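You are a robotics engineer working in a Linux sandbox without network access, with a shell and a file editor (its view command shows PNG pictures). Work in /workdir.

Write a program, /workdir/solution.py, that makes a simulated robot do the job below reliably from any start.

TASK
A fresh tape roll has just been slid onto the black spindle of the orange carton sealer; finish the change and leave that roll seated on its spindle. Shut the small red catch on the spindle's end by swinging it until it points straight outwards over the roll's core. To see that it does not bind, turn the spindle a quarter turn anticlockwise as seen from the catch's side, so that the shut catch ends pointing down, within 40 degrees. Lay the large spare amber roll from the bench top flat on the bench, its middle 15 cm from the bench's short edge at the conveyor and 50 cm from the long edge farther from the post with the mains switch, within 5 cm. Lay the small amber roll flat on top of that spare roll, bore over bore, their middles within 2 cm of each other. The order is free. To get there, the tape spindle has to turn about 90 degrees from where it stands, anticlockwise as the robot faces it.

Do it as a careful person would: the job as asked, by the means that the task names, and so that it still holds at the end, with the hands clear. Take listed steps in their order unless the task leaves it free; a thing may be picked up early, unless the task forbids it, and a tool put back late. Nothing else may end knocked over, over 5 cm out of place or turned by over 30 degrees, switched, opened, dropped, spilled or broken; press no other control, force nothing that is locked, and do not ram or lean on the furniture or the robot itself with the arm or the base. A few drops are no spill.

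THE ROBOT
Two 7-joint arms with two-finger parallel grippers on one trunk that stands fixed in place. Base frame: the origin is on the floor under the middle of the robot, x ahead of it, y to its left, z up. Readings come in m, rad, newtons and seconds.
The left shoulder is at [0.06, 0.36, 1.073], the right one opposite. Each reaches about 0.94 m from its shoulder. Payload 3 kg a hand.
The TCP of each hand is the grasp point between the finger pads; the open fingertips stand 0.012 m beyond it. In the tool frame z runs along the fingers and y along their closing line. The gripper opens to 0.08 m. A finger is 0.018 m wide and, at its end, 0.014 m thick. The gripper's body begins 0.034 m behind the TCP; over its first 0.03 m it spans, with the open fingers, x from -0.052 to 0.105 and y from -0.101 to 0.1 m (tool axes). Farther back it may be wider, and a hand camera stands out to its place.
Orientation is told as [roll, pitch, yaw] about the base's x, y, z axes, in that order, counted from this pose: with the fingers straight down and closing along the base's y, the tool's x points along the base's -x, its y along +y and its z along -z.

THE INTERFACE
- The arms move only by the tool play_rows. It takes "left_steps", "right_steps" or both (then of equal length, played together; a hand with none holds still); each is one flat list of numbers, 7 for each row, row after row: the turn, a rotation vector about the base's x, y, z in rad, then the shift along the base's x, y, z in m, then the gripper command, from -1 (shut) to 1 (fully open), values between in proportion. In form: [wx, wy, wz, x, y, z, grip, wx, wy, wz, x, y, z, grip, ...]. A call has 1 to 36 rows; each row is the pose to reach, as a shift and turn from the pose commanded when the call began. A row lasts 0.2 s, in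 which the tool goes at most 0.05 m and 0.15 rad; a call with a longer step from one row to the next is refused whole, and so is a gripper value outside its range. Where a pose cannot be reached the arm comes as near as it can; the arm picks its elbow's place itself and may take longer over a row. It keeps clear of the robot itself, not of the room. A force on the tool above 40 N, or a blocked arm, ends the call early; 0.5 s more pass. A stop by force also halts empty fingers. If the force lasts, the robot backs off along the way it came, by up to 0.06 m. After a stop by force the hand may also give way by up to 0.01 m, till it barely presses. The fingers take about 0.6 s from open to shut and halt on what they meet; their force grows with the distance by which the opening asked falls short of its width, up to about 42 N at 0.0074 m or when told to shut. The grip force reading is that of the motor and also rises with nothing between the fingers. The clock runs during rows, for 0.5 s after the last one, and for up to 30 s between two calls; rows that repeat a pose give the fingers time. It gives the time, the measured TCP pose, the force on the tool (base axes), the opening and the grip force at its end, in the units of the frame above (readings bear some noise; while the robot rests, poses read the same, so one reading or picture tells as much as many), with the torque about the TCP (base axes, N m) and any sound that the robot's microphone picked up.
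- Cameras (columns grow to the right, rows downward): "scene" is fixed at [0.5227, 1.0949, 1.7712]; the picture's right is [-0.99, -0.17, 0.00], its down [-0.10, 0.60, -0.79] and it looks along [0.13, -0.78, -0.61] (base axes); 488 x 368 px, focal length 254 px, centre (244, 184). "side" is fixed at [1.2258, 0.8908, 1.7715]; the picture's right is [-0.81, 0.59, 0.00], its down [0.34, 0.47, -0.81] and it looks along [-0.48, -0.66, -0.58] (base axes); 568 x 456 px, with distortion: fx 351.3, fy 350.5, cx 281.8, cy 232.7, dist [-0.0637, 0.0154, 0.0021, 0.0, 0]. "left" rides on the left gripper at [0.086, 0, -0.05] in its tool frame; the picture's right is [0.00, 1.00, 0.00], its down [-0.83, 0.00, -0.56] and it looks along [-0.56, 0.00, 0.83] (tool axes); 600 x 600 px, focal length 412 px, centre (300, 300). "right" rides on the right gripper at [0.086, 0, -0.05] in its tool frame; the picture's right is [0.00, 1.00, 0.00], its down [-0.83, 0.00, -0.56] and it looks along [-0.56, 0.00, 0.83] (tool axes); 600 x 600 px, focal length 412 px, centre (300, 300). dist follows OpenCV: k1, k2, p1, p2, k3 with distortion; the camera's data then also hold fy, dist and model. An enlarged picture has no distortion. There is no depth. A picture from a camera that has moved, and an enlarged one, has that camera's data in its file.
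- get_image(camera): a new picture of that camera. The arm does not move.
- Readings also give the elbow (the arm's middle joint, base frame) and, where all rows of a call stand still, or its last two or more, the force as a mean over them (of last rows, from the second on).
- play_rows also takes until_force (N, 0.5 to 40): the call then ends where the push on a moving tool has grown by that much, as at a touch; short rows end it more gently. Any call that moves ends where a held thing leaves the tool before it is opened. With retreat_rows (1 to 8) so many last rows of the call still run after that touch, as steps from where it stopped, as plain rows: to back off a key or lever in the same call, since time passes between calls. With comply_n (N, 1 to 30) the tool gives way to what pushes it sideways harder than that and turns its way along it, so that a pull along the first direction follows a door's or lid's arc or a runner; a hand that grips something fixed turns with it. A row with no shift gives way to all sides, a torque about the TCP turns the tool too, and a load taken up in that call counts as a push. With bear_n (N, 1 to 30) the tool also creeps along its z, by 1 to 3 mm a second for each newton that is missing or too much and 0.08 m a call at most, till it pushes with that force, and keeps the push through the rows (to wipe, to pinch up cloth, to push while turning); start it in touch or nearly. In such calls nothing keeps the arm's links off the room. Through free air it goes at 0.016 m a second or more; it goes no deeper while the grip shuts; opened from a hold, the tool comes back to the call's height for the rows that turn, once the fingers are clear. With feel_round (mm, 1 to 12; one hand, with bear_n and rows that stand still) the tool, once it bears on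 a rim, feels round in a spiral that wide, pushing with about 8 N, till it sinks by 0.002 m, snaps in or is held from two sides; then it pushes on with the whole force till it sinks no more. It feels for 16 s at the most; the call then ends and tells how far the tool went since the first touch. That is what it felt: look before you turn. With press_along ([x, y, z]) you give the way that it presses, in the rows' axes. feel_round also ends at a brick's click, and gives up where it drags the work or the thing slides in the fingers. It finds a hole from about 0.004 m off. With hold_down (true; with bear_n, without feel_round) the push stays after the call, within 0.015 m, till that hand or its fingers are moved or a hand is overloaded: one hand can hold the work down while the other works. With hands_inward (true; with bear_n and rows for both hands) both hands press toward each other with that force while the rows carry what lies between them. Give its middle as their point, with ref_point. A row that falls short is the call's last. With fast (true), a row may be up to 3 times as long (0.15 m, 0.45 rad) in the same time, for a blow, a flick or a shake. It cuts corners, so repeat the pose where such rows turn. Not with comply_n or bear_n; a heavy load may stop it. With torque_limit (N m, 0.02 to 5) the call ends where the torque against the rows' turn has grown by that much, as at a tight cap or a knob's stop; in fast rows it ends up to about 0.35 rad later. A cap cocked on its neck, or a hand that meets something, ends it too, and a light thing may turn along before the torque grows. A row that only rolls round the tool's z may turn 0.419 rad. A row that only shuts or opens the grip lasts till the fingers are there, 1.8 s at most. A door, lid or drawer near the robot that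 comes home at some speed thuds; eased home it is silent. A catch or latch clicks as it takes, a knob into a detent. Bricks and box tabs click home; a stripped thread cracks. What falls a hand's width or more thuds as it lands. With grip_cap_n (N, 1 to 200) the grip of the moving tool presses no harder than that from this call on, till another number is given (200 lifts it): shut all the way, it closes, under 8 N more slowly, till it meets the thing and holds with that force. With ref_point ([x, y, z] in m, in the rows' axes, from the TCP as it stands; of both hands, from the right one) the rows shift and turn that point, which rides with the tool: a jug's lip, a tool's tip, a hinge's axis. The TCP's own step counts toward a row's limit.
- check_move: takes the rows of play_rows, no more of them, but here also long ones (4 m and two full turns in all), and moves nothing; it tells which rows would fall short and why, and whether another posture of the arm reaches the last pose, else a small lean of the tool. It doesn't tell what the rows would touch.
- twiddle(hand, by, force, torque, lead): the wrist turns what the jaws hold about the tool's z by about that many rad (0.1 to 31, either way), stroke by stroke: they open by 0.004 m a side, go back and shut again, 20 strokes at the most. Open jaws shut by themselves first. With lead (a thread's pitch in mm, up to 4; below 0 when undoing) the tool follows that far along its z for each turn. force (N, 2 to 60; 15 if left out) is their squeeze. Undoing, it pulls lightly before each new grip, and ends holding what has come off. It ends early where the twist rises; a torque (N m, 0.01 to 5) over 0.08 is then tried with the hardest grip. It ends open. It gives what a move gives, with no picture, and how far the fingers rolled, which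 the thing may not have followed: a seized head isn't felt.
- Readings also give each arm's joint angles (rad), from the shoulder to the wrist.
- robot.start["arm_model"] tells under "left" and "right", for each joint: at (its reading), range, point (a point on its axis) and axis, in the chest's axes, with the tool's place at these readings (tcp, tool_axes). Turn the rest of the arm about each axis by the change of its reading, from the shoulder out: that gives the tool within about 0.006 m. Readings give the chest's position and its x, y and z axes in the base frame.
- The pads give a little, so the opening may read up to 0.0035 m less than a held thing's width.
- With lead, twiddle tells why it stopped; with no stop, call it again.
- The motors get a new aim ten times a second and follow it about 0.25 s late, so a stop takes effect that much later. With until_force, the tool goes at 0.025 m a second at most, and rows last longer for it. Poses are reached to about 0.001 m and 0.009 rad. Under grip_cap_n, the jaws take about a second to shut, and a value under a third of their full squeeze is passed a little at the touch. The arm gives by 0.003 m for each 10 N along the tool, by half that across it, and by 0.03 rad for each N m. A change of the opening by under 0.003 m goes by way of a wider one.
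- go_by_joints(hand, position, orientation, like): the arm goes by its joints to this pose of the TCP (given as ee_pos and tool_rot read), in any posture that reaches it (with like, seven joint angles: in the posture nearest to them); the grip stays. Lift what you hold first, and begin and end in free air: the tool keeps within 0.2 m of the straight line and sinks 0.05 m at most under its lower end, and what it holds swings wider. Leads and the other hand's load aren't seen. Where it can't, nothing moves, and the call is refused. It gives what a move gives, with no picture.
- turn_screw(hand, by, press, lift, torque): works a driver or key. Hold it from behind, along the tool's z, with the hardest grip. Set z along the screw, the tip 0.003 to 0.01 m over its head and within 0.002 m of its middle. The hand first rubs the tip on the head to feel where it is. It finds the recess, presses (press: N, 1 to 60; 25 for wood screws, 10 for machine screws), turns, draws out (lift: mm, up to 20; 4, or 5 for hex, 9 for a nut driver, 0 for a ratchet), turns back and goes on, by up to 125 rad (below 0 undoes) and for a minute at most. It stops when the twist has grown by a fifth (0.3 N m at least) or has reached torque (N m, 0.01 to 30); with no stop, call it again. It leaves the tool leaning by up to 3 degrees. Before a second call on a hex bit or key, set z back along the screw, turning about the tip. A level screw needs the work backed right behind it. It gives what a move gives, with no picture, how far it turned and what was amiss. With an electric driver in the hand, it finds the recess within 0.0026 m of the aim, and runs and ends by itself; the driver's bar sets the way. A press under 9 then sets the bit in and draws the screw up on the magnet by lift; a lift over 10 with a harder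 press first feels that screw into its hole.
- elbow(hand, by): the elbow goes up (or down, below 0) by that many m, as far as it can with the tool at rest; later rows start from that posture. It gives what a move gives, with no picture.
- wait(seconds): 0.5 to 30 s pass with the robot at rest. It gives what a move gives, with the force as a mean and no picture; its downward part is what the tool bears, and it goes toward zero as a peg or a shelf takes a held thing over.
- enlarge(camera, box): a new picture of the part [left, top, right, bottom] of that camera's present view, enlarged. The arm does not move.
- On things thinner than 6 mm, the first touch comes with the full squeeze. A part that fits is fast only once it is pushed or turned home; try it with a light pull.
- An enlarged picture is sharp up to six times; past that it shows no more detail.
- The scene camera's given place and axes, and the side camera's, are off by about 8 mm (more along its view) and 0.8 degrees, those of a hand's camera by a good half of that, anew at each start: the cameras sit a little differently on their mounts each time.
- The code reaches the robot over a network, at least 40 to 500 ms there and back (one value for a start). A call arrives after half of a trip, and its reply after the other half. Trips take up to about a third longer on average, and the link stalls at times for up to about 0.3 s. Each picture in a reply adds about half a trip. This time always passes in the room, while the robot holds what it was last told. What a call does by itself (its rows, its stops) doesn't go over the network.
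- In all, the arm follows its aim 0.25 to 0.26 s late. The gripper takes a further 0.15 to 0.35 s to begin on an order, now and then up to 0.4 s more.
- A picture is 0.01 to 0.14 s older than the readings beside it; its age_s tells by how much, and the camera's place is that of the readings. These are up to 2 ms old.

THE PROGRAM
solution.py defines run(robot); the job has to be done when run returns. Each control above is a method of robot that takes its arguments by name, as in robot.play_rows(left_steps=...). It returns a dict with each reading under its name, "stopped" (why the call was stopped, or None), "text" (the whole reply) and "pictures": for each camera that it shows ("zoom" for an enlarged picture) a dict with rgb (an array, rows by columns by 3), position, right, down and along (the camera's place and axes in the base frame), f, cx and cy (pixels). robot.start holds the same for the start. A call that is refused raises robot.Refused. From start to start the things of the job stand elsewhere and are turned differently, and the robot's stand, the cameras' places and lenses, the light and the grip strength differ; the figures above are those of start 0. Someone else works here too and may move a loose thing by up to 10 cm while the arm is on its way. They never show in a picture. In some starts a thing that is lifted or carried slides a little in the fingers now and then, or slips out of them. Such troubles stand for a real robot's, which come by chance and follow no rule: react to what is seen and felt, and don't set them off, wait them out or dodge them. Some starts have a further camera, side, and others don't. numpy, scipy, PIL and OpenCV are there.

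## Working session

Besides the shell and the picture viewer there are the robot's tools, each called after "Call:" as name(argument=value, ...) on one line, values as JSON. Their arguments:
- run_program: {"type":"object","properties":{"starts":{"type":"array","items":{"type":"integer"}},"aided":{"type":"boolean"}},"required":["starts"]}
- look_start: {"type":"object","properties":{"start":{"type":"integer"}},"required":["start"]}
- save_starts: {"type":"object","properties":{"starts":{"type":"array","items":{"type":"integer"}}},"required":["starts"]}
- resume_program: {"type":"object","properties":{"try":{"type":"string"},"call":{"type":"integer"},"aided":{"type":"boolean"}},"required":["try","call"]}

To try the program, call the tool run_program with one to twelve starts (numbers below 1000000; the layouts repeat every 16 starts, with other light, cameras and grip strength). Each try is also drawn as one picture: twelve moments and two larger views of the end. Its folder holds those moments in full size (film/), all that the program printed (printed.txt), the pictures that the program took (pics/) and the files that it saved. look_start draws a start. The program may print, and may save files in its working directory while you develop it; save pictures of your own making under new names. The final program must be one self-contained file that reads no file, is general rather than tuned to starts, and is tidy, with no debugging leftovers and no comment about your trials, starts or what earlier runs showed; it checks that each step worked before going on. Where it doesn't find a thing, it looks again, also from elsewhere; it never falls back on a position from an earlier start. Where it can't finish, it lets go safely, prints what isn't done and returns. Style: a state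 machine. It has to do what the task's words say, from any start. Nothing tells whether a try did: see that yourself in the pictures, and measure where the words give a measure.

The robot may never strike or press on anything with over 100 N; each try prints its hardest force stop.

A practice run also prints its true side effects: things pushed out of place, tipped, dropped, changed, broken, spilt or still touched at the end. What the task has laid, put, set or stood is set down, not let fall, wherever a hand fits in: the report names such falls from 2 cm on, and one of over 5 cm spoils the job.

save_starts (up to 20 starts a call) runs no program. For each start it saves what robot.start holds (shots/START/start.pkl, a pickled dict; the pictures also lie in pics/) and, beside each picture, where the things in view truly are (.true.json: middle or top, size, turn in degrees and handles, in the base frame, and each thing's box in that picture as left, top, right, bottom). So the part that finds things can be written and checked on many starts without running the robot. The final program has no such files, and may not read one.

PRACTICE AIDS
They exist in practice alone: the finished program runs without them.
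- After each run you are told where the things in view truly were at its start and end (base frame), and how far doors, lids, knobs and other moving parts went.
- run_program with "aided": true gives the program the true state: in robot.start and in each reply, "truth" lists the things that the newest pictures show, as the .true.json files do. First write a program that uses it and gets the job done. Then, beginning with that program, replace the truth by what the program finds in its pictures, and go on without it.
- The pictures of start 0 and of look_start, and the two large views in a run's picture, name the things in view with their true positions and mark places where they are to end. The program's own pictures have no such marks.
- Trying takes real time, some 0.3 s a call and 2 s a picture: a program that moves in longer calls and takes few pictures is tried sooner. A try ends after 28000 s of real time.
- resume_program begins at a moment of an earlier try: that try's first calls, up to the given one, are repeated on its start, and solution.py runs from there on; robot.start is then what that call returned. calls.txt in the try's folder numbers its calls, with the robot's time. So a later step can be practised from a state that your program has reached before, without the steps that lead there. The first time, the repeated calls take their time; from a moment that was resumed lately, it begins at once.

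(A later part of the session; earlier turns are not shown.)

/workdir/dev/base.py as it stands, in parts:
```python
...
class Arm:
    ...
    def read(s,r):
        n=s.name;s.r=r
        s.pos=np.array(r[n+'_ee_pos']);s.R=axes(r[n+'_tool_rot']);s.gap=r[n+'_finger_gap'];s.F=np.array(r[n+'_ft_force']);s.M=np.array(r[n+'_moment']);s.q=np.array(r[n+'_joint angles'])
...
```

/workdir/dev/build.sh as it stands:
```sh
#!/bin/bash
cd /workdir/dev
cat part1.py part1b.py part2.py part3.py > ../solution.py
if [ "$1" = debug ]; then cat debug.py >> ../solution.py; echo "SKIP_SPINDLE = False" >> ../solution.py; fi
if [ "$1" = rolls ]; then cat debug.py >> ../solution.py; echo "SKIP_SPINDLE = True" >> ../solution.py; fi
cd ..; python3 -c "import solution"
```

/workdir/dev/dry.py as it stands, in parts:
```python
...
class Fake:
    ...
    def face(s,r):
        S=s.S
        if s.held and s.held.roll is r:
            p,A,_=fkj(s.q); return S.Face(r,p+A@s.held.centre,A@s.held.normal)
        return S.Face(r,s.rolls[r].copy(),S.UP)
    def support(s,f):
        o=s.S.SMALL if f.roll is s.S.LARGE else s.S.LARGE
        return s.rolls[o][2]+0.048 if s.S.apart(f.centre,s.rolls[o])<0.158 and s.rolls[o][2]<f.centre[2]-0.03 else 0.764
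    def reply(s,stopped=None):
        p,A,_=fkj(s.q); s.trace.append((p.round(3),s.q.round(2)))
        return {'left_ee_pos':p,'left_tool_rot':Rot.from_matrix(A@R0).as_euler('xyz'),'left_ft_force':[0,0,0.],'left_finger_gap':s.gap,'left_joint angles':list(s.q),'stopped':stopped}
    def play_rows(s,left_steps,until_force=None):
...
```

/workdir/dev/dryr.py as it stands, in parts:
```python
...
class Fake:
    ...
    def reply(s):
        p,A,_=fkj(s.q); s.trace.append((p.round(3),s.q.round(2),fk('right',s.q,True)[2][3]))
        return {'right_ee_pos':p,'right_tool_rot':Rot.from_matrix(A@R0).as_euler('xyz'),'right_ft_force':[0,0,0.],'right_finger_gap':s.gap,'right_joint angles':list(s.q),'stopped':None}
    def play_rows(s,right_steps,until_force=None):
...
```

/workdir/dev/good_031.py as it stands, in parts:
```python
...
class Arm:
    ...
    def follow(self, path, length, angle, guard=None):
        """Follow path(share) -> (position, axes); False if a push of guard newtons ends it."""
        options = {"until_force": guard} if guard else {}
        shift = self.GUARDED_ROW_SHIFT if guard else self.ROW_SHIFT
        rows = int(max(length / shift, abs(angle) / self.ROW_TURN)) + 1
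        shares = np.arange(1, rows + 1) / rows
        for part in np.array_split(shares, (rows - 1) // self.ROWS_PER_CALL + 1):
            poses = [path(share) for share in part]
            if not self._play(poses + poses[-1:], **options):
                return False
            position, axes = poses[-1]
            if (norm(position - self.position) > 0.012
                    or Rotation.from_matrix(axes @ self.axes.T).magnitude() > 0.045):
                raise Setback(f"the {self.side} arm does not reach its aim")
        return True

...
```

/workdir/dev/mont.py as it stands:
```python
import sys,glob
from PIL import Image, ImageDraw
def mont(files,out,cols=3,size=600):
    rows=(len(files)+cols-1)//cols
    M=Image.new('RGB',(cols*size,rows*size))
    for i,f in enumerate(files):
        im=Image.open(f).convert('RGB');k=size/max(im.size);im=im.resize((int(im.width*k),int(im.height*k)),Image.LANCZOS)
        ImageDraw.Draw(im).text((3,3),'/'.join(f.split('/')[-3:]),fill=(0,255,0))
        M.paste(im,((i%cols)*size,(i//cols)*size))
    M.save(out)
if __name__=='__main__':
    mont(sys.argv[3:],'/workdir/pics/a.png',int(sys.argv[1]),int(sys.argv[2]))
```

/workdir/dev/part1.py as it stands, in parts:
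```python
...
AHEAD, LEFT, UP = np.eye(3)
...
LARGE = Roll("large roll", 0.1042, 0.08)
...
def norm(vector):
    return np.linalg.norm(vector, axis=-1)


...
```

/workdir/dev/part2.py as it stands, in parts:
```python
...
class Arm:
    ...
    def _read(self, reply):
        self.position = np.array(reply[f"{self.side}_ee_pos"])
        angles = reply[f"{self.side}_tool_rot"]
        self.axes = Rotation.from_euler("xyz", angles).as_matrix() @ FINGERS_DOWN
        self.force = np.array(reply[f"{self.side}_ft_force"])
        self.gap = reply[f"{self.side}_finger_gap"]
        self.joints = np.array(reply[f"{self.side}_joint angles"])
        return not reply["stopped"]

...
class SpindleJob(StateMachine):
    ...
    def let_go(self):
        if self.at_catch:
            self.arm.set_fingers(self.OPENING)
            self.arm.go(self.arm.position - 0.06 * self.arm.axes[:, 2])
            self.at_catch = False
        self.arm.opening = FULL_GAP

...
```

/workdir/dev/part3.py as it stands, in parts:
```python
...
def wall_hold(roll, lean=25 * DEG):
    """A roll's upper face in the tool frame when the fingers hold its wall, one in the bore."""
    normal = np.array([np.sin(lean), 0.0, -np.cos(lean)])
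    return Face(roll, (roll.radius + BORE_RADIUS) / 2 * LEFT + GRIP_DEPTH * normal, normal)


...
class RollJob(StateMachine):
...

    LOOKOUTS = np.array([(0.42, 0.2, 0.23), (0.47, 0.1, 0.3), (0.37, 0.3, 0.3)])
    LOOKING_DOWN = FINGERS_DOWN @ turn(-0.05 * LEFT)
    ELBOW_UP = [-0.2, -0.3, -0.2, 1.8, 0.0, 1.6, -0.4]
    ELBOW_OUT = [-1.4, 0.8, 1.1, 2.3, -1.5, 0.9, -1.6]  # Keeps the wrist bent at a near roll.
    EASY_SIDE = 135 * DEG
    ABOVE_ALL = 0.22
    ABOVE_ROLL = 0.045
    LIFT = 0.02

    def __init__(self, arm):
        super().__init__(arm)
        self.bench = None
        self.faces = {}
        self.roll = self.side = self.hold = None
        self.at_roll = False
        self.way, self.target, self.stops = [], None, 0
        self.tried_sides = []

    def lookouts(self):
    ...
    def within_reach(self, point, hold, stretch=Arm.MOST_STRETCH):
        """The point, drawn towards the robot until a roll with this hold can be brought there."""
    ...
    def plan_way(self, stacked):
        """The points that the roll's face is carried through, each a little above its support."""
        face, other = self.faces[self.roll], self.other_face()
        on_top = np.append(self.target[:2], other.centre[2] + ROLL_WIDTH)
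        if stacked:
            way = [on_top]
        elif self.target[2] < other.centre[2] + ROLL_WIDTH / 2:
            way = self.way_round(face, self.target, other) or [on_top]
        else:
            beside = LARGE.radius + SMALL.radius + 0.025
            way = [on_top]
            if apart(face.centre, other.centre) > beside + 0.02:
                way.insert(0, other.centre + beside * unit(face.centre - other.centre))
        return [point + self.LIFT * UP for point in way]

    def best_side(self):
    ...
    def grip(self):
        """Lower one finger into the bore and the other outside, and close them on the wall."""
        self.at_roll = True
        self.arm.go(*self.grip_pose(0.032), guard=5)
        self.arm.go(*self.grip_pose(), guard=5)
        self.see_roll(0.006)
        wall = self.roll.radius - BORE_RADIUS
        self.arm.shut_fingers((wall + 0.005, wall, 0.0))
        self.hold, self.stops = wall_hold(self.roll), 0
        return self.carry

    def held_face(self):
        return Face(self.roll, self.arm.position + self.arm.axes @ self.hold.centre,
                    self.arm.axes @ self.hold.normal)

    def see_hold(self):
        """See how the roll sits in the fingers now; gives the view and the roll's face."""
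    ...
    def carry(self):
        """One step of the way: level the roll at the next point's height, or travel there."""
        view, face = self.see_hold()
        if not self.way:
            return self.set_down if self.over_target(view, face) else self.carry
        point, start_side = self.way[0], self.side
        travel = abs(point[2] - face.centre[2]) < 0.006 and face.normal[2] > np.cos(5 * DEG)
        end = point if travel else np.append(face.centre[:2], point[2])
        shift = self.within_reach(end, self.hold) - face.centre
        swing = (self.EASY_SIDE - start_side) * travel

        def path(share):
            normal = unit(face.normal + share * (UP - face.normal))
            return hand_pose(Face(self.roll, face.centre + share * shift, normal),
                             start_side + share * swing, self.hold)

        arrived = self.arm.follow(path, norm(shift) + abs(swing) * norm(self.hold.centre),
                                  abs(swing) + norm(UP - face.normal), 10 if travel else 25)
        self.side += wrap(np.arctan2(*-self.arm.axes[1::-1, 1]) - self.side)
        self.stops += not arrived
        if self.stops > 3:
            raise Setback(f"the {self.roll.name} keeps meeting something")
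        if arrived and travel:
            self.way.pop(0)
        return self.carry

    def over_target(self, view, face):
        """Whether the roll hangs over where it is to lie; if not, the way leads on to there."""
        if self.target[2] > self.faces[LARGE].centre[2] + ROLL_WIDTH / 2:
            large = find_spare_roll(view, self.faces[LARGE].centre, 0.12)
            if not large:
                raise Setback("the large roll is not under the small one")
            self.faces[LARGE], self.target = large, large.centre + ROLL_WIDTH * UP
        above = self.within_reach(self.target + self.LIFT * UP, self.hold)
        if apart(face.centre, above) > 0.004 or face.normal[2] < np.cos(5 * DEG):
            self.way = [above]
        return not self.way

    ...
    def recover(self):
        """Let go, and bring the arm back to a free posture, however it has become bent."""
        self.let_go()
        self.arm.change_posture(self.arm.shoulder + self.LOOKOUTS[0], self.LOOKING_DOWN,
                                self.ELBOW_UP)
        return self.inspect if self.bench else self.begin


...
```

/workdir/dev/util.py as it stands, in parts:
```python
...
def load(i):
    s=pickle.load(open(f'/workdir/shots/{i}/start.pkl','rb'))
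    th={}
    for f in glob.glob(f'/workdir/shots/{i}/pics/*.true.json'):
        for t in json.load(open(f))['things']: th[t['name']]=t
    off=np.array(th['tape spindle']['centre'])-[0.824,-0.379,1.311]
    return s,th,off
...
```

```bash
cd /workdir && cp dev/good_031.py solution.py; f=runs/033_start153327/log.txt; grep -E "stopped" $f | sed -E 's/.*stopped[^:]*: //' | cut -c1-60 | sort | uniq -c; grep -n -B4 -A4 -E "stopped" $f | grep -v "changed by as much" > /dev/null; for n in $(grep -n "stopped" $f | grep -v "changed by as much" | cut -d: -f1 | head -2); do sed -n "$((n-6)),$((n+2))p" $f | sed -E "s/ q \[[^]]*\]//; s/'hand ', [^)]*//; s/\('small'[^)]*\)//" | cut -c1-200; echo ---; done
```

```text
      4 the force on the tool changed by as much as was asked; the c
```

```bash
cd /workdir && python3 - <<'E'
import json,glob,numpy as np
np.set_printoptions(precision=3,suppress=True)
calls=[l.split() for l in open('runs/031_start153327/calls.txt')]
imgs=[c for c in calls if c[3]=='get_image']
fs=[f for f in sorted(glob.glob('runs/031_start153327/pics/*.json')) if '/000_' not in f]
print(len(imgs),len(fs))
CA=np.array([[0.0, -0.827, -0.562], [1.0, 0.0, 0.0], [0.0, -0.562, 0.827]])
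out=[]
for c,f in zip(imgs,fs):
    if 'left' not in f: continue
    j=json.load(open(f)); A=np.column_stack([j['right'],j['down'],j['along']])@CA.T
    p=np.array(j['position'])-A@[0.086,0,-0.05]
    if p[2]<0.79: out.append('%s:z%.0f/l%.0f'%(c[0],1000*p[2],np.degrees(np.arccos(-A[2,2]))))
    elif out and out[-1]!='\n': out.append('\n')
print(' '.join(out))
E
```

```text
104 104
70:z753/l25 75:z753/l25 77:z768/l25 79:z775/l25 81:z779/l30 
 98:z754/l25 103:z753/l25 105:z770/l25 107:z775/l27 109:z778/l30 
 126:z753/l25 131:z753/l25 133:z769/l25 135:z775/l26 137:z779/l30 
 154:z752/l25 159:z752/l25 161:z773/l25 163:z774/l25 
 180:z750/l25 185:z751/l25 187:z768/l25 189:z772/l24 191:z777/l25 
 207:z751/l25 212:z751/l25 214:z769/l25 216:z773/l25 218:z777/l27 
 235:z752/l25 240:z753/l25 242:z769/l24 244:z775/l24 246:z778/l27 
 263:z753/l25 268:z752/l25 270:z769/l25 272:z773/l26 274:z779/l27 
 288:z753/l25 293:z753/l25 295:z771/l24 297:z775/l24 299:z779/l24 
 315:z753/l25 320:z753/l25 322:z767/l24 324:z777/l24 
 341:z752/l25 346:z752/l25 348:z768/l24 350:z777/l24 352:z784/l23
```

```bash
cd /workdir && sed -n '76,86p;160,168p;321,328p' runs/031_start153327/calls.txt | awk '{printf "%s:%s %s | ", $1,$2,substr($4,1,4)}'; echo; python3 - <<'E'
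calls=[l.split() for l in open('/workdir/runs/031_start153327/calls.txt')]
t={int(c[0]):(float(c[1]),c[3][0:2]) for c in calls}
for e in (81,109,137,163,191,218,246,274,299,324,352):
    print(e,[ (round(t[k][0]-t[k-1][0],1),t[k][1]) for k in range(e-1,e+6) if k in t])
E
cat > solution.py <<'E'
def run(robot):
    s = robot.start
    print(s.get('stopped'), s.get('left_ft_force'), s.get('left_finger_gap'))
E
```

```text
76:158.9 play | 77:159.1 get_ | 78:160.7 play | 79:160.8 get_ | 80:162.3 play | 81:162.5 get_ | 82:164.1 play | 83:165.2 play | 84:166.3 play | 85:168.4 play | 86:171.1 play | 160:315.7 play | 161:315.9 get_ | 162:317.3 play | 163:317.5 get_ | 164:319.8 play | 165:320.7 play | 166:321.8 play | 167:324.2 play | 168:326.9 play | 321:619.9 play | 322:620.0 get_ | 323:621.6 play | 324:621.8 get_ | 325:623.8 play | 326:624.9 play | 327:625.9 play | 328:628.0 play | 
81 [(1.5, 'pl'), (0.2, 'ge'), (1.6, 'pl'), (1.1, 'pl'), (1.1, 'pl'), (2.1, 'pl'), (2.7, 'pl')]
109 [(1.4, 'pl'), (0.2, 'ge'), (1.7, 'pl'), (1.1, 'pl'), (1.1, 'pl'), (2.1, 'pl'), (2.7, 'pl')]
137 [(1.6, 'pl'), (0.2, 'ge'), (1.5, 'pl'), (1.2, 'pl'), (1.1, 'pl'), (2.1, 'pl'), (2.6, 'pl')]
163 [(1.4, 'pl'), (0.2, 'ge'), (2.3, 'pl'), (0.9, 'pl'), (1.1, 'pl'), (2.4, 'pl'), (2.7, 'pl')]
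191 [(1.4, 'pl'), (0.2, 'ge'), (1.7, 'pl'), (1.1, 'pl'), (3.0, 'pl'), (2.7, 'pl'), (2.3, 'pl')]
218 [(1.7, 'pl'), (0.1, 'ge'), (1.7, 'pl'), (1.1, 'pl'), (1.1, 'pl'), (2.2, 'pl'), (2.7, 'pl')]
246 [(1.7, 'pl'), (0.1, 'ge'), (1.5, 'pl'), (1.2, 'pl'), (1.1, 'pl'), (1.4, 'pl'), (2.6, 'pl')]
274 [(1.6, 'pl'), (0.2, 'ge'), (1.6, 'pl'), (2.7, 'pl'), (2.1, 'pl'), (4.0, 'go'), (6.5, 'pl')]
299 [(1.6, 'pl'), (0.2, 'ge'), (1.7, 'pl'), (1.1, 'pl'), (2.0, 'pl'), (2.7, 'pl'), (2.2, 'pl')]
324 [(1.6, 'pl'), (0.2, 'ge'), (2.0, 'pl'), (1.1, 'pl'), (1.0, 'pl'), (2.1, 'pl'), (2.7, 'pl')]
352 [(1.4, 'pl'), (0.2, 'ge'), (1.1, 'pl'), (1.1, 'pl'), (2.2, 'pl'), (2.7, 'pl'), (2.1, 'pl')]
```

Call:
resume_program(try="031_start153327", call=165)

```text
start 153327: the program ran to its end; ended at 314 s after 0 calls; force stops 1, the hardest at 40 N; side effects: spare roll is still touched; picture: runs/034_start153327/film.png
truly, at the start (base frame, m): tape roll catch middle [0.775, -0.409, 1.318], turned to 100.0 degrees (shut 0.0, open 120.0); tape spindle middle [0.824, -0.429, 1.311], turned to 0.0 degrees (shut 0.0, open 360.0); spare machine tape roll middle [0.612, 0.368, 0.74], turned -104.0 degrees; hand tape roll middle [0.539, 0.618, 0.74], turned 70.0 degrees; mains isolator middle [0.267, 0.02, 1.125], turned to 45.0 degrees (shut -45.0, open 45.0)
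truly, at the end (base frame, m): tape roll catch middle [0.775, -0.429, 1.281], turned to -0.0 degrees (shut 0.0, open 120.0); tape spindle middle [0.824, -0.429, 1.311], turned to 89.5 degrees (shut 0.0, open 360.0); spare machine tape roll middle [0.61, 0.417, 0.74], turned -95.0 degrees; hand tape roll middle [0.539, 0.618, 0.74], turned 70.0 degrees; large tape roll middle [0.823, -0.43, 1.309], turned 90.0 degrees; steel roller middle [0.804, 0.23, 0.691], turned to 0.0 degrees (shut 0.0, open 360.0); pressure wheel middle [0.676, -0.466, 0.946], turned to 0.0 degrees (shut 0.0, open 360.0); steel roller middle [0.804, 0.165, 0.691], turned to 0.0 degrees (shut 0.0, open 360.0); pressure wheel middle [0.676, -0.586, 0.946], turned to 0.0 degrees (shut 0.0, open 360.0); tape applying roller middle [0.819, -0.546, 0.976], turned to 0.0 degrees (shut 0.0, open 360.0); steel roller middle [0.804, 0.1, 0.691], turned to 0.0 degrees (shut 0.0, open 360.0)
truly, parts that move: tape roll catch turns from 0 (shut) to 120 (open) degrees: 100 at the start, -0 to 100 on the way, -0 at the end; tape spindle turns from 0 (shut) to 360 (open) degrees: 0 at the start, 0 to 89.5 on the way, 89.5 at the end; mains isolator turns from -45 (shut) to 45 (open) degrees: 45 at the start, 45 to 45 on the way, 45 at the end; pressure wheel turns from 0 (shut) to 360 (open) degrees: 0 at the start, 0 to 0 on the way, 0 at the end; pressure wheel turns from 0 (shut) to 360 (open) degrees: 0 at the start, 0 to 0 on the way, 0 at the end; tape applying roller turns from 0 (shut) to 360 (open) degrees: 0 at the start, 0 to 0 on the way, 0 at the end; pressure wheel turns from 0 (shut) to 360 (open) degrees: 0 at the start, 0 to 0 on the way, 0 at the end; pressure wheel turns from 0 (shut)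 to 360 (open) degrees: 0 at the start, 0 to 0 on the way, 0 at the end
stopped in row 4 (left hand): the force on the tool changed by as much as was asked; the commanded pose now lies on the row's line, as far along as the tool got [-0.6, 1.0, -0.6] 0.0695
```

```bash
cd /workdir && cp dev/good_031.py solution.py && python3 dev/mont.py 4 300 $(ls runs/031_start153327/pics/*_left.png | python3 -c "
import sys
fs=sys.stdin.read().split()[1:]
calls=[l.split() for l in open('/workdir/runs/031_start153327/calls.txt')]
im=[int(c[0]) for c in calls if c[3]=='get_image'][-len(fs):]
print(*[f for c,f in zip(im,fs) if c in (79,81,161,163)])")
```

```text
(no output)
```

View /workdir/pics/a.png

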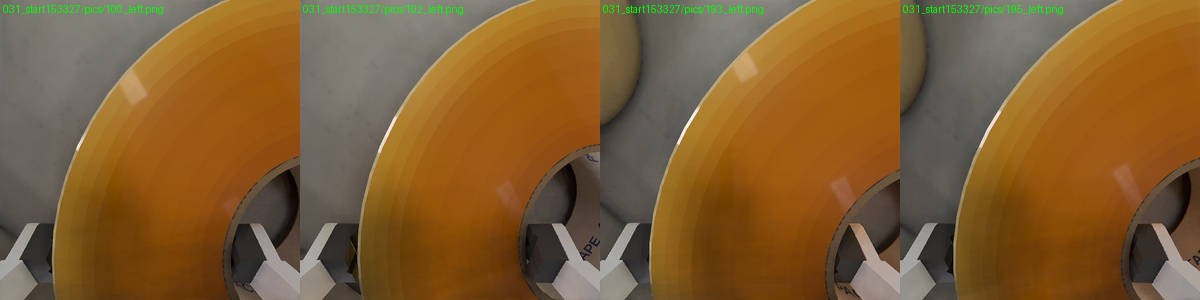

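```bash
cd /workdir/dev && mkdir -p bak031 && cp part*.py bak031/ && python3 - <<'E'
def sub(p, pairs):
    s=open(p).read()
    for a,b in pairs:
        assert s.count(a)==1,(p,a,s.count(a))
        s=s.replace(a,b)
    open(p,'w').write(s)
sub('part2.py',[("""        self.joints = np.array(reply""","""        self.squeeze = reply[f"{self.side}_finger_force"]
        self.joints = np.array(reply""")])
sub('part3.py',[
("""    LIFT = 0.02
""","""    LIFT = 0.02
    SLIDING_LIFT = 0.002
    BEARING_SQUEEZE = 25  # Newtons; the large roll's weight prises a weaker grip open.
"""),
("""        self.at_roll = False
        self.way, self.target, self.stops = [], None, 0
""","""        self.at_roll = self.sliding = False
        self.way, self.target, self.stops, self.losses = [], None, 0, 0
"""),
('''        """The points that the roll's face is carried through, each a little above its support."""
''','''        """The points that the roll's face is carried over, each as if it lay there."""
'''),
("""        return [point + self.LIFT * UP for point in way]
""","""        return way
"""),
('''        """Lower one finger into the bore and the other outside, and close them on the wall."""
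''','''        """Lower one finger into the bore and the other outside, and close them on the wall.

        A grip that does not bear the large roll will slide it along the bench.
        """
'''),
("""        self.hold, self.stops = wall_hold(self.roll), 0
        return self.carry
""","""        self.hold, self.stops = wall_hold(self.roll), 0
        self.sliding = self.roll is LARGE and (self.arm.squeeze < self.BEARING_SQUEEZE
                                               or self.losses > 1)
        return self.carry

    def lifted(self, point):
        return point + (self.SLIDING_LIFT if self.sliding else self.LIFT) * UP
"""),
("point, start_side = self.way[0], self.side","point, start_side = self.lifted(self.way[0]), self.side"),
("""                                  abs(swing) + norm(UP - face.normal), 10 if travel else 25)
""","""                                  abs(swing) + norm(UP - face.normal),
                                  guard=10 if travel and not self.sliding else 25)
"""),
("self.within_reach(self.target + self.LIFT * UP, self.hold)","self.within_reach(self.lifted(self.target), self.hold)"),
("self.way = [above]","self.way = [self.target]"),
('''become bent."""
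        self.let_go()
''','''become bent."""
        self.losses += bool(self.hold) and self.roll is LARGE
        self.let_go()
'''),
])
sub('dry.py',[("'left_finger_gap':s.gap,","'left_finger_gap':s.gap,'left_finger_force':float(__import__('os').environ.get('SQ',40)),")])
sub('dryr.py',[("'right_finger_gap':s.gap,","'right_finger_gap':s.gap,'right_finger_force':40,")])
E
./build.sh && cp ../solution.py v035.py && ./build.sh rolls && cat > cap.py <<'E'

# ---- weak grip (development only)
_run3 = run
def run(robot):
    key = round(1000 * [t for t in robot.start['truth'] if t['name'].startswith('spare')][0]['centre'][0])
    cap = CAPS.get(key)
    if cap:
        robot.play_rows(left_steps=[0, 0, 0, 0, 0, 0, 1], grip_cap_n=cap)
    _run3(robot)
E
cat cap.py >> ../solution.py; echo "CAPS = {733: 15, 595: 16}" >> ../solution.py
```

```text
(no output)
```

Call:
run_program(starts=[153327,2000,4,14], aided=true)

```text
start 153327: the program ran to its end; ended at 152 s after 71 calls; force stops 0; side effects: none; picture: runs/035_start153327/film.png
truly, at the start (base frame, m): tape roll catch middle [0.775, -0.409, 1.318], turned to 100.0 degrees (shut 0.0, open 120.0); tape spindle middle [0.824, -0.429, 1.311], turned to 0.0 degrees (shut 0.0, open 360.0); spare machine tape roll middle [0.612, 0.368, 0.74], turned -104.0 degrees; hand tape roll middle [0.539, 0.618, 0.74], turned 70.0 degrees; mains isolator middle [0.267, 0.02, 1.125], turned to 45.0 degrees (shut -45.0, open 45.0)
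truly, at the end (base frame, m): tape roll catch middle [0.775, -0.409, 1.318], turned to 100.0 degrees (shut 0.0, open 120.0); tape spindle middle [0.824, -0.429, 1.311], turned to 0.0 degrees (shut 0.0, open 360.0); spare machine tape roll middle [0.881, 0.417, 0.74], turned -103.0 degrees; hand tape roll middle [0.88, 0.417, 0.788], turned 102.0 degrees; steel roller middle [0.804, 0.23, 0.691], turned to 0.0 degrees (shut 0.0, open 360.0); steel roller middle [0.804, 0.165, 0.691], turned to 0.0 degrees (shut 0.0, open 360.0)
truly, parts that move: tape roll catch turns from 0 (shut) to 120 (open) degrees: 100 at the start, 100 to 100 on the way, 100 at the end; tape spindle turns from 0 (shut) to 360 (open) degrees: 0 at the start, 0 to 0 on the way, 0 at the end; mains isolator turns from -45 (shut) to 45 (open) degrees: 45 at the start, 45 to 45 on the way, 45 at the end; air supply lever turns from 90 (shut) to 0 (open) degrees: 0 at the start, 0 to 0 on the way, 0 at the end; steel roller turns from 0 (shut) to 360 (open) degrees: 0 at the start, 0 to 0 on the way, 0 at the end; steel roller turns from 0 (shut) to 360 (open) degrees: 0 at the start, 0 to 0 on the way, 0 at the end; steel roller turns from 0 (shut) to 360 (open) degrees: 0 at the start, 0 to 0 on the way, 0 at the end; steel roller turns from 0 (shut) to 360 (open) degrees: 0 at the start, 0 to 0 on the way, 0 at the end

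start 2000: the program ran to its end; ended at 141 s after 70 calls; force stops 0; side effects: none; picture: runs/035_start2000/film.png
truly, at the start (base frame, m): tape spindle middle [0.824, -0.379, 1.311], turned to 0.0 degrees (shut 0.0, open 360.0); spare machine tape roll middle [0.635, 0.425, 0.74], turned -23.0 degrees; hand tape roll middle [0.666, 0.633, 0.74], turned -2.0 degrees
truly, at the end (base frame, m): tape spindle middle [0.824, -0.379, 1.311], turned to 0.0 degrees (shut 0.0, open 360.0); spare machine tape roll middle [0.878, 0.466, 0.74], turned -25.0 degrees; hand tape roll middle [0.879, 0.464, 0.788], turned 1.0 degrees; steel roller middle [0.804, 0.28, 0.691], turned to 0.0 degrees (shut 0.0, open 360.0); steel roller middle [0.804, 0.215, 0.691], turned to 0.0 degrees (shut 0.0, open 360.0)
truly, parts that move: tape spindle turns from 0 (shut) to 360 (open) degrees: 0 at the start, 0 to 0 on the way, 0 at the end; steel roller turns from 0 (shut) to 360 (open) degrees: 0 at the start, 0 to 0 on the way, 0 at the end; steel roller turns from 0 (shut) to 360 (open) degrees: 0 at the start, 0 to 0 on the way, 0 at the end; steel roller turns from 0 (shut) to 360 (open) degrees: 0 at the start, 0 to 0 on the way, 0 at the end; steel roller turns from 0 (shut) to 360 (open) degrees: 0 at the start, 0 to 0 on the way, 0 at the end; steel roller turns from 0 (shut) to 360 (open) degrees: 0 at the start, 0 to 0 on the way, 0 at the end; main switch turns from -45 (shut) to 45 (open) degrees: 45 at the start, 45 to 45 on the way, 45 at the end

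start 4: the program ran to its end; ended at 144 s after 72 calls; force stops 0; side effects: none; picture: runs/035_start4/film.png
truly, at the start (base frame, m): tape roll catch middle [0.825, -0.359, 1.318], turned to 100.0 degrees (shut 0.0, open 120.0); tape spindle middle [0.874, -0.379, 1.311], turned to 0.0 degrees (shut 0.0, open 360.0); spare machine tape roll middle [0.733, 0.422, 0.74], turned 54.0 degrees; hand tape roll middle [0.654, 0.664, 0.74], turned 69.0 degrees
truly, at the end (base frame, m): tape roll catch middle [0.825, -0.359, 1.318], turned to 100.0 degrees (shut 0.0, open 120.0); tape spindle middle [0.874, -0.379, 1.311], turned to 0.0 degrees (shut 0.0, open 360.0); spare machine tape roll middle [0.916, 0.463, 0.74], turned 51.0 degrees; hand tape roll middle [0.914, 0.462, 0.788], turned 67.0 degrees; steel roller middle [0.854, 0.28, 0.691], turned to 0.0 degrees (shut 0.0, open 360.0); steel roller middle [0.854, 0.215, 0.691], turned to 0.0 degrees (shut 0.0, open 360.0)
truly, parts that move: tape roll catch turns from 0 (shut) to 120 (open) degrees: 100 at the start, 100 to 100 on the way, 100 at the end; tape spindle turns from 0 (shut) to 360 (open) degrees: 0 at the start, 0 to 0 on the way, 0 at the end; steel roller turns from 0 (shut) to 360 (open) degrees: 0 at the start, 0 to 0 on the way, 0 at the end; steel roller turns from 0 (shut) to 360 (open) degrees: 0 at the start, 0 to 0 on the way, 0 at the end; steel roller turns from 0 (shut) to 360 (open) degrees: 0 at the start, 0 to 0 on the way, 0 at the end; steel roller turns from 0 (shut) to 360 (open) degrees: 0 at the start, 0 to 0 on the way, 0 at the end; steel roller turns from 0 (shut) to 360 (open) degrees: 0 at the start, 0 to 0 on the way, 0 at the end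; main switch turns from -45 (shut) to 45 (open) degrees: 45 at the start, 45 to 45 on the way, 45 at the end

start 14: the program ran to its end; ended at 146 s after 73 calls; force stops 0; side effects: none; picture: runs/035_start14/film.png
truly, at the start (base frame, m): tape roll catch middle [0.775, -0.409, 1.318], turned to 100.0 degrees (shut 0.0, open 120.0); tape spindle middle [0.824, -0.429, 1.311], turned to 0.0 degrees (shut 0.0, open 360.0); spare machine tape roll middle [0.595, 0.398, 0.74], turned -35.0 degrees; hand tape roll middle [0.576, 0.666, 0.74], turned 92.0 degrees
truly, at the end (base frame, m): tape roll catch middle [0.775, -0.409, 1.318], turned to 100.0 degrees (shut 0.0, open 120.0); tape spindle middle [0.824, -0.429, 1.311], turned to 0.0 degrees (shut 0.0, open 360.0); spare machine tape roll middle [0.881, 0.418, 0.74], turned -28.0 degrees; hand tape roll middle [0.881, 0.417, 0.788], turned 92.0 degrees; steel roller middle [0.804, 0.23, 0.691], turned to 0.0 degrees (shut 0.0, open 360.0); steel roller middle [0.804, 0.165, 0.691], turned to 0.0 degrees (shut 0.0, open 360.0)
truly, parts that move: tape roll catch turns from 0 (shut) to 120 (open) degrees: 100 at the start, 100 to 100 on the way, 100 at the end; tape spindle turns from 0 (shut) to 360 (open) degrees: 0 at the start, 0 to 0 on the way, 0 at the end; steel roller turns from 0 (shut) to 360 (open) degrees: 0 at the start, 0 to 0 on the way, 0 at the end; steel roller turns from 0 (shut) to 360 (open) degrees: 0 at the start, 0 to 0 on the way, 0 at the end; steel roller turns from 0 (shut) to 360 (open) degrees: 0 at the start, 0 to 0 on the way, 0 at the end; steel roller turns from 0 (shut) to 360 (open) degrees: 0 at the start, 0 to 0 on the way, 0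 at the end; steel roller turns from 0 (shut) to 360 (open) degrees: 0 at the start, 0 to 0 on the way, 0 at the end; main switch turns from -45 (shut) to 45 (open) degrees: 45 at the start, 45 to 45 on the way, 45 at the end
```

```bash
cd /workdir && cp dev/good_031.py solution.py; for s in 153327 4 14; do echo "== $s"; awk '/^grip/{c++} c==1' runs/035_start$s/log.txt | awk '/^(inspect|recover)/{exit} 1' | sed -E "s/ q \[[^]]*\]//; s/, \('hand ', [^)]*\)//; s/\('small'[^)]*\)//; s/until_force/uf/" | grep -E "^      l|pic|SETBACK" | tail -n +7 | cut -c1-150; done
```

```text
== 153327
      l 60.4 2 {} [0.5623, 0.4174, 0.7528] F [-3.9, 0.1, -0.5] M [-0.14, -0.31, -0.4] gap 0.0687 18.0  
      pic [('spare', [0.612, 0.368, 0.74], 0)]
      l 63.5 11 {'uf': 25} [0.5759, 0.4621, 0.7535] F [-2.3, -3.2, -2.8] M [0.08, 0.15, -0.21] gap 0.0676 16.4  
      pic [('spare', [0.628, 0.415, 0.74], 0)]
      l 70.7 27 {'uf': 25} [0.7062, 0.4651, 0.7539] F [0.7, -1.2, -4.2] M [0.14, 0.42, -0.13] gap 0.0677 19.4  
      l 76.6 26 {'uf': 25} [0.8292, 0.4649, 0.7558] F [-0.7, 0.4, -6.3] M [0.12, -0.08, -0.21] gap 0.0677 19.9  
      pic [('spare', [0.881, 0.417, 0.74], 0)]
      l 78.1 21 {'uf': 5.89} [0.8292, 0.4649, 0.7558] F [0.3, -0.7, -2.4] M [0.33, 0.19, 0.05] gap 0.0677 20.4 stopped in row 3 (left hand): the force
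      l 79.2 2 {} [0.8292, 0.4649, 0.7558] F [2.6, -2.8, 1.7] M [0.24, 0.1, 0.08] gap 0.0677 19.9  
      l 81.8 4 {} [0.8295, 0.4661, 0.753] F [1.0, 0.2, 0.4] M [-0.05, 0.03, -0.01] gap 0.0802 0.1  
      l 84.5 10 {'uf': 15} [0.8297, 0.4653, 0.7928] F [-0.3, -0.1, 0.5] M [-0.01, -0.01, 0.01] gap 0.0802 0.1  
      l 86.7 8 {} [0.8297, 0.4662, 0.9668] F [0.6, -0.1, 0.3] M [-0.01, 0.01, -0.01] gap 0.0802 0.1  
== 4
      l 60.4 2 {} [0.6825, 0.4719, 0.7519] F [0.7, -3.2, 0.3] M [0.04, 0.01, 0.03] gap 0.0688 11.9  
      pic [('spare', [0.733, 0.422, 0.74], 0)]
      l 63.3 10 {'uf': 25} [0.6935, 0.5112, 0.7527] F [-0.9, -3.2, 0.2] M [-0.08, 0.02, -0.25] gap 0.0691 12.7  
      pic [('spare', [0.742, 0.461, 0.74], 0)]
      l 68.0 19 {'uf': 25} [0.7819, 0.5153, 0.7534] F [-1.7, 0.8, 0.6] M [-0.08, 0.1, -0.12] gap 0.0699 14.7  
      l 72.5 19 {'uf': 25} [0.8686, 0.5135, 0.7545] F [-1.9, 0.9, -3.5] M [-0.04, -0.11, -0.31] gap 0.0694 14.3  
      pic [('spare', [0.916, 0.462, 0.74], 0)]
      l 73.9 21 {'uf': 5.05} [0.869, 0.5135, 0.7545] F [0.0, 0.0, -0.4] M [0.03, -0.05, -0.12] gap 0.0694 14.2 stopped in row 2 (left hand): the force
      l 75.0 2 {} [0.869, 0.5135, 0.7545] F [-0.7, 0.4, -0.6] M [0.06, -0.01, -0.14] gap 0.0694 15.0  
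      l 76.6 4 {} [0.8695, 0.5137, 0.7537] F [0.5, 0.1, -0.1] M [0.03, -0.01, -0.01] gap 0.08 0.0  
      l 79.2 10 {'uf': 15} [0.8693, 0.5135, 0.7943] F [-0.6, 0.0, 0.5] M [-0.01, 0.01, 0.02] gap 0.08 0.0  
      l 81.5 8 {} [0.8697, 0.5144, 0.9638] F [-0.8, 0.3, -0.6] M [0.01, -0.01, 0.0] gap 0.08 0.0  
== 14
      l 57.8 2 {} [0.5496, 0.4516, 0.7515] F [-1.4, 0.3, 0.3] M [-0.04, -0.02, -0.16] gap 0.0682 14.7  
      pic [('spare', [0.595, 0.398, 0.74], 0)]
      l 63.4 21 {'uf': 25} [0.6442, 0.4519, 0.7511] F [-1.0, -0.4, -3.1] M [-0.02, 0.13, 0.0] gap 0.0683 14.0  
      l 68.0 20 {'uf': 25} [0.7347, 0.4554, 0.7526] F [-1.3, 0.5, -4.2] M [-0.08, -0.01, -0.14] gap 0.0683 14.5  
      l 72.6 20 {'uf': 25} [0.8247, 0.4563, 0.7551] F [-1.8, 0.2, -8.5] M [0.04, 0.04, -0.17] gap 0.0683 14.8  
      pic [('spare', [0.876, 0.408, 0.741], 0)]
      l 74.2 4 {'uf': 25} [0.8287, 0.466, 0.7551] F [-0.9, -0.5, -8.2] M [0.02, 0.15, -0.24] gap 0.0683 14.9  
      pic [('spare', [0.88, 0.418, 0.741], 0)]
      l 75.4 21 {'uf': 6.459999999999999} [0.8298, 0.466, 0.7544] F [-1.3, -0.5, -6.0] M [-0.16, -0.19, -0.21] gap 0.0683 14.3 stopped in row 3 (left 
      l 76.4 2 {} [0.8296, 0.4659, 0.7544] F [2.3, 0.2, -0.5] M [-0.03, -0.08, -0.08] gap 0.068 15.1  
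      l 79.5 4 {} [0.8294, 0.4659, 0.7531] F [-0.4, 0.5, -0.5] M [0.0, -0.02, -0.02] gap 0.0798 0.0  
      l 82.1 10 {'uf': 15} [0.8293, 0.4655, 0.7901] F [0.5, 0.4, 0.5] M [0.01, 0.01, -0.01] gap 0.0798 0.1  
      l 84.3 8 {} [0.8302, 0.4648, 0.9647] F [0.0, 0.0, -0.2] M [0.03, 0.01, -0.01] gap 0.0798 0.1  
```

```bash
cd /workdir/dev && export OMP_NUM_THREADS=1 && (SQ=40 timeout 250 python3 -W ignore dry.py v035.py 48 0 0 | head -3 | cut -c1-200; SQ=20 timeout 250 python3 -W ignore dry.py v035.py 48 0 0 | head -3 | cut -c1-200); ./build.sh rolls && echo "RollJob.BEARING_SQUEEZE = 0" >> ../solution.py
```

```text
n 48 failed 0 with setbacks 0 q6<0.1: 0 short 0
   q6 [0.558, 0.564, 0.615, 0.682, 0.687]
   q5 [1.803, 1.805, 1.919, 2.033, 2.04]
n 48 failed 0 with setbacks 0 q6<0.1: 0 short 0
   q6 [0.558, 0.564, 0.615, 0.682, 0.687]
   q5 [1.803, 1.805, 1.919, 2.033, 2.04]
```

Call:
run_program(starts=[153327], aided=true)

```text
start 153327: the program ran to its end; ended at 262 s after 126 calls; force stops 0; side effects: none; picture: runs/036_start153327/film.png
truly, at the start (base frame, m): tape roll catch middle [0.775, -0.409, 1.318], turned to 100.0 degrees (shut 0.0, open 120.0); tape spindle middle [0.824, -0.429, 1.311], turned to 0.0 degrees (shut 0.0, open 360.0); spare machine tape roll middle [0.612, 0.368, 0.74], turned -104.0 degrees; hand tape roll middle [0.539, 0.618, 0.74], turned 70.0 degrees; mains isolator middle [0.267, 0.02, 1.125], turned to 45.0 degrees (shut -45.0, open 45.0)
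truly, at the end (base frame, m): tape roll catch middle [0.775, -0.409, 1.318], turned to 100.0 degrees (shut 0.0, open 120.0); tape spindle middle [0.824, -0.429, 1.311], turned to 0.0 degrees (shut 0.0, open 360.0); spare machine tape roll middle [0.883, 0.418, 0.74], turned -55.0 degrees; hand tape roll middle [0.881, 0.416, 0.788], turned -51.0 degrees; steel roller middle [0.804, 0.23, 0.691], turned to 0.0 degrees (shut 0.0, open 360.0); steel roller middle [0.804, 0.165, 0.691], turned to 0.0 degrees (shut 0.0, open 360.0)
truly, parts that move: tape roll catch turns from 0 (shut) to 120 (open) degrees: 100 at the start, 100 to 100 on the way, 100 at the end; tape spindle turns from 0 (shut) to 360 (open) degrees: 0 at the start, 0 to 0 on the way, 0 at the end; mains isolator turns from -45 (shut) to 45 (open) degrees: 45 at the start, 45 to 45 on the way, 45 at the end; air supply lever turns from 90 (shut) to 0 (open) degrees: 0 at the start, 0 to 0 on the way, 0 at the end; steel roller turns from 0 (shut) to 360 (open) degrees: 0 at the start, 0 to 0 on the way, 0 at the end; steel roller turns from 0 (shut) to 360 (open) degrees: 0 at the start, 0 to 0 on the way, 0 at the end; steel roller turns from 0 (shut) to 360 (open) degrees: 0 at the start, 0 to 0 on the way, 0 at the end; steel roller turns from 0 (shut) to 360 (open) degrees: 0 at the start, 0 to 0 on the way, 0 at the end
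carry: the large roll has shifted in the fingers
carry: the large roll has shifted in the fingers
```

```bash
cd /workdir && dev/build.sh && cmp solution.py dev/v035.py && awk 'length>100' solution.py | wc -l; python3 -c "print([(n,n%16) for n in (300000,311121,322242,333363,344484,355605,366726,377847,388968,400089,411210,422331)])"
```

```text
0
[(300000, 0), (311121, 1), (322242, 2), (333363, 3), (344484, 4), (355605, 5), (366726, 6), (377847, 7), (388968, 8), (400089, 9), (411210, 10), (422331, 11)]
```

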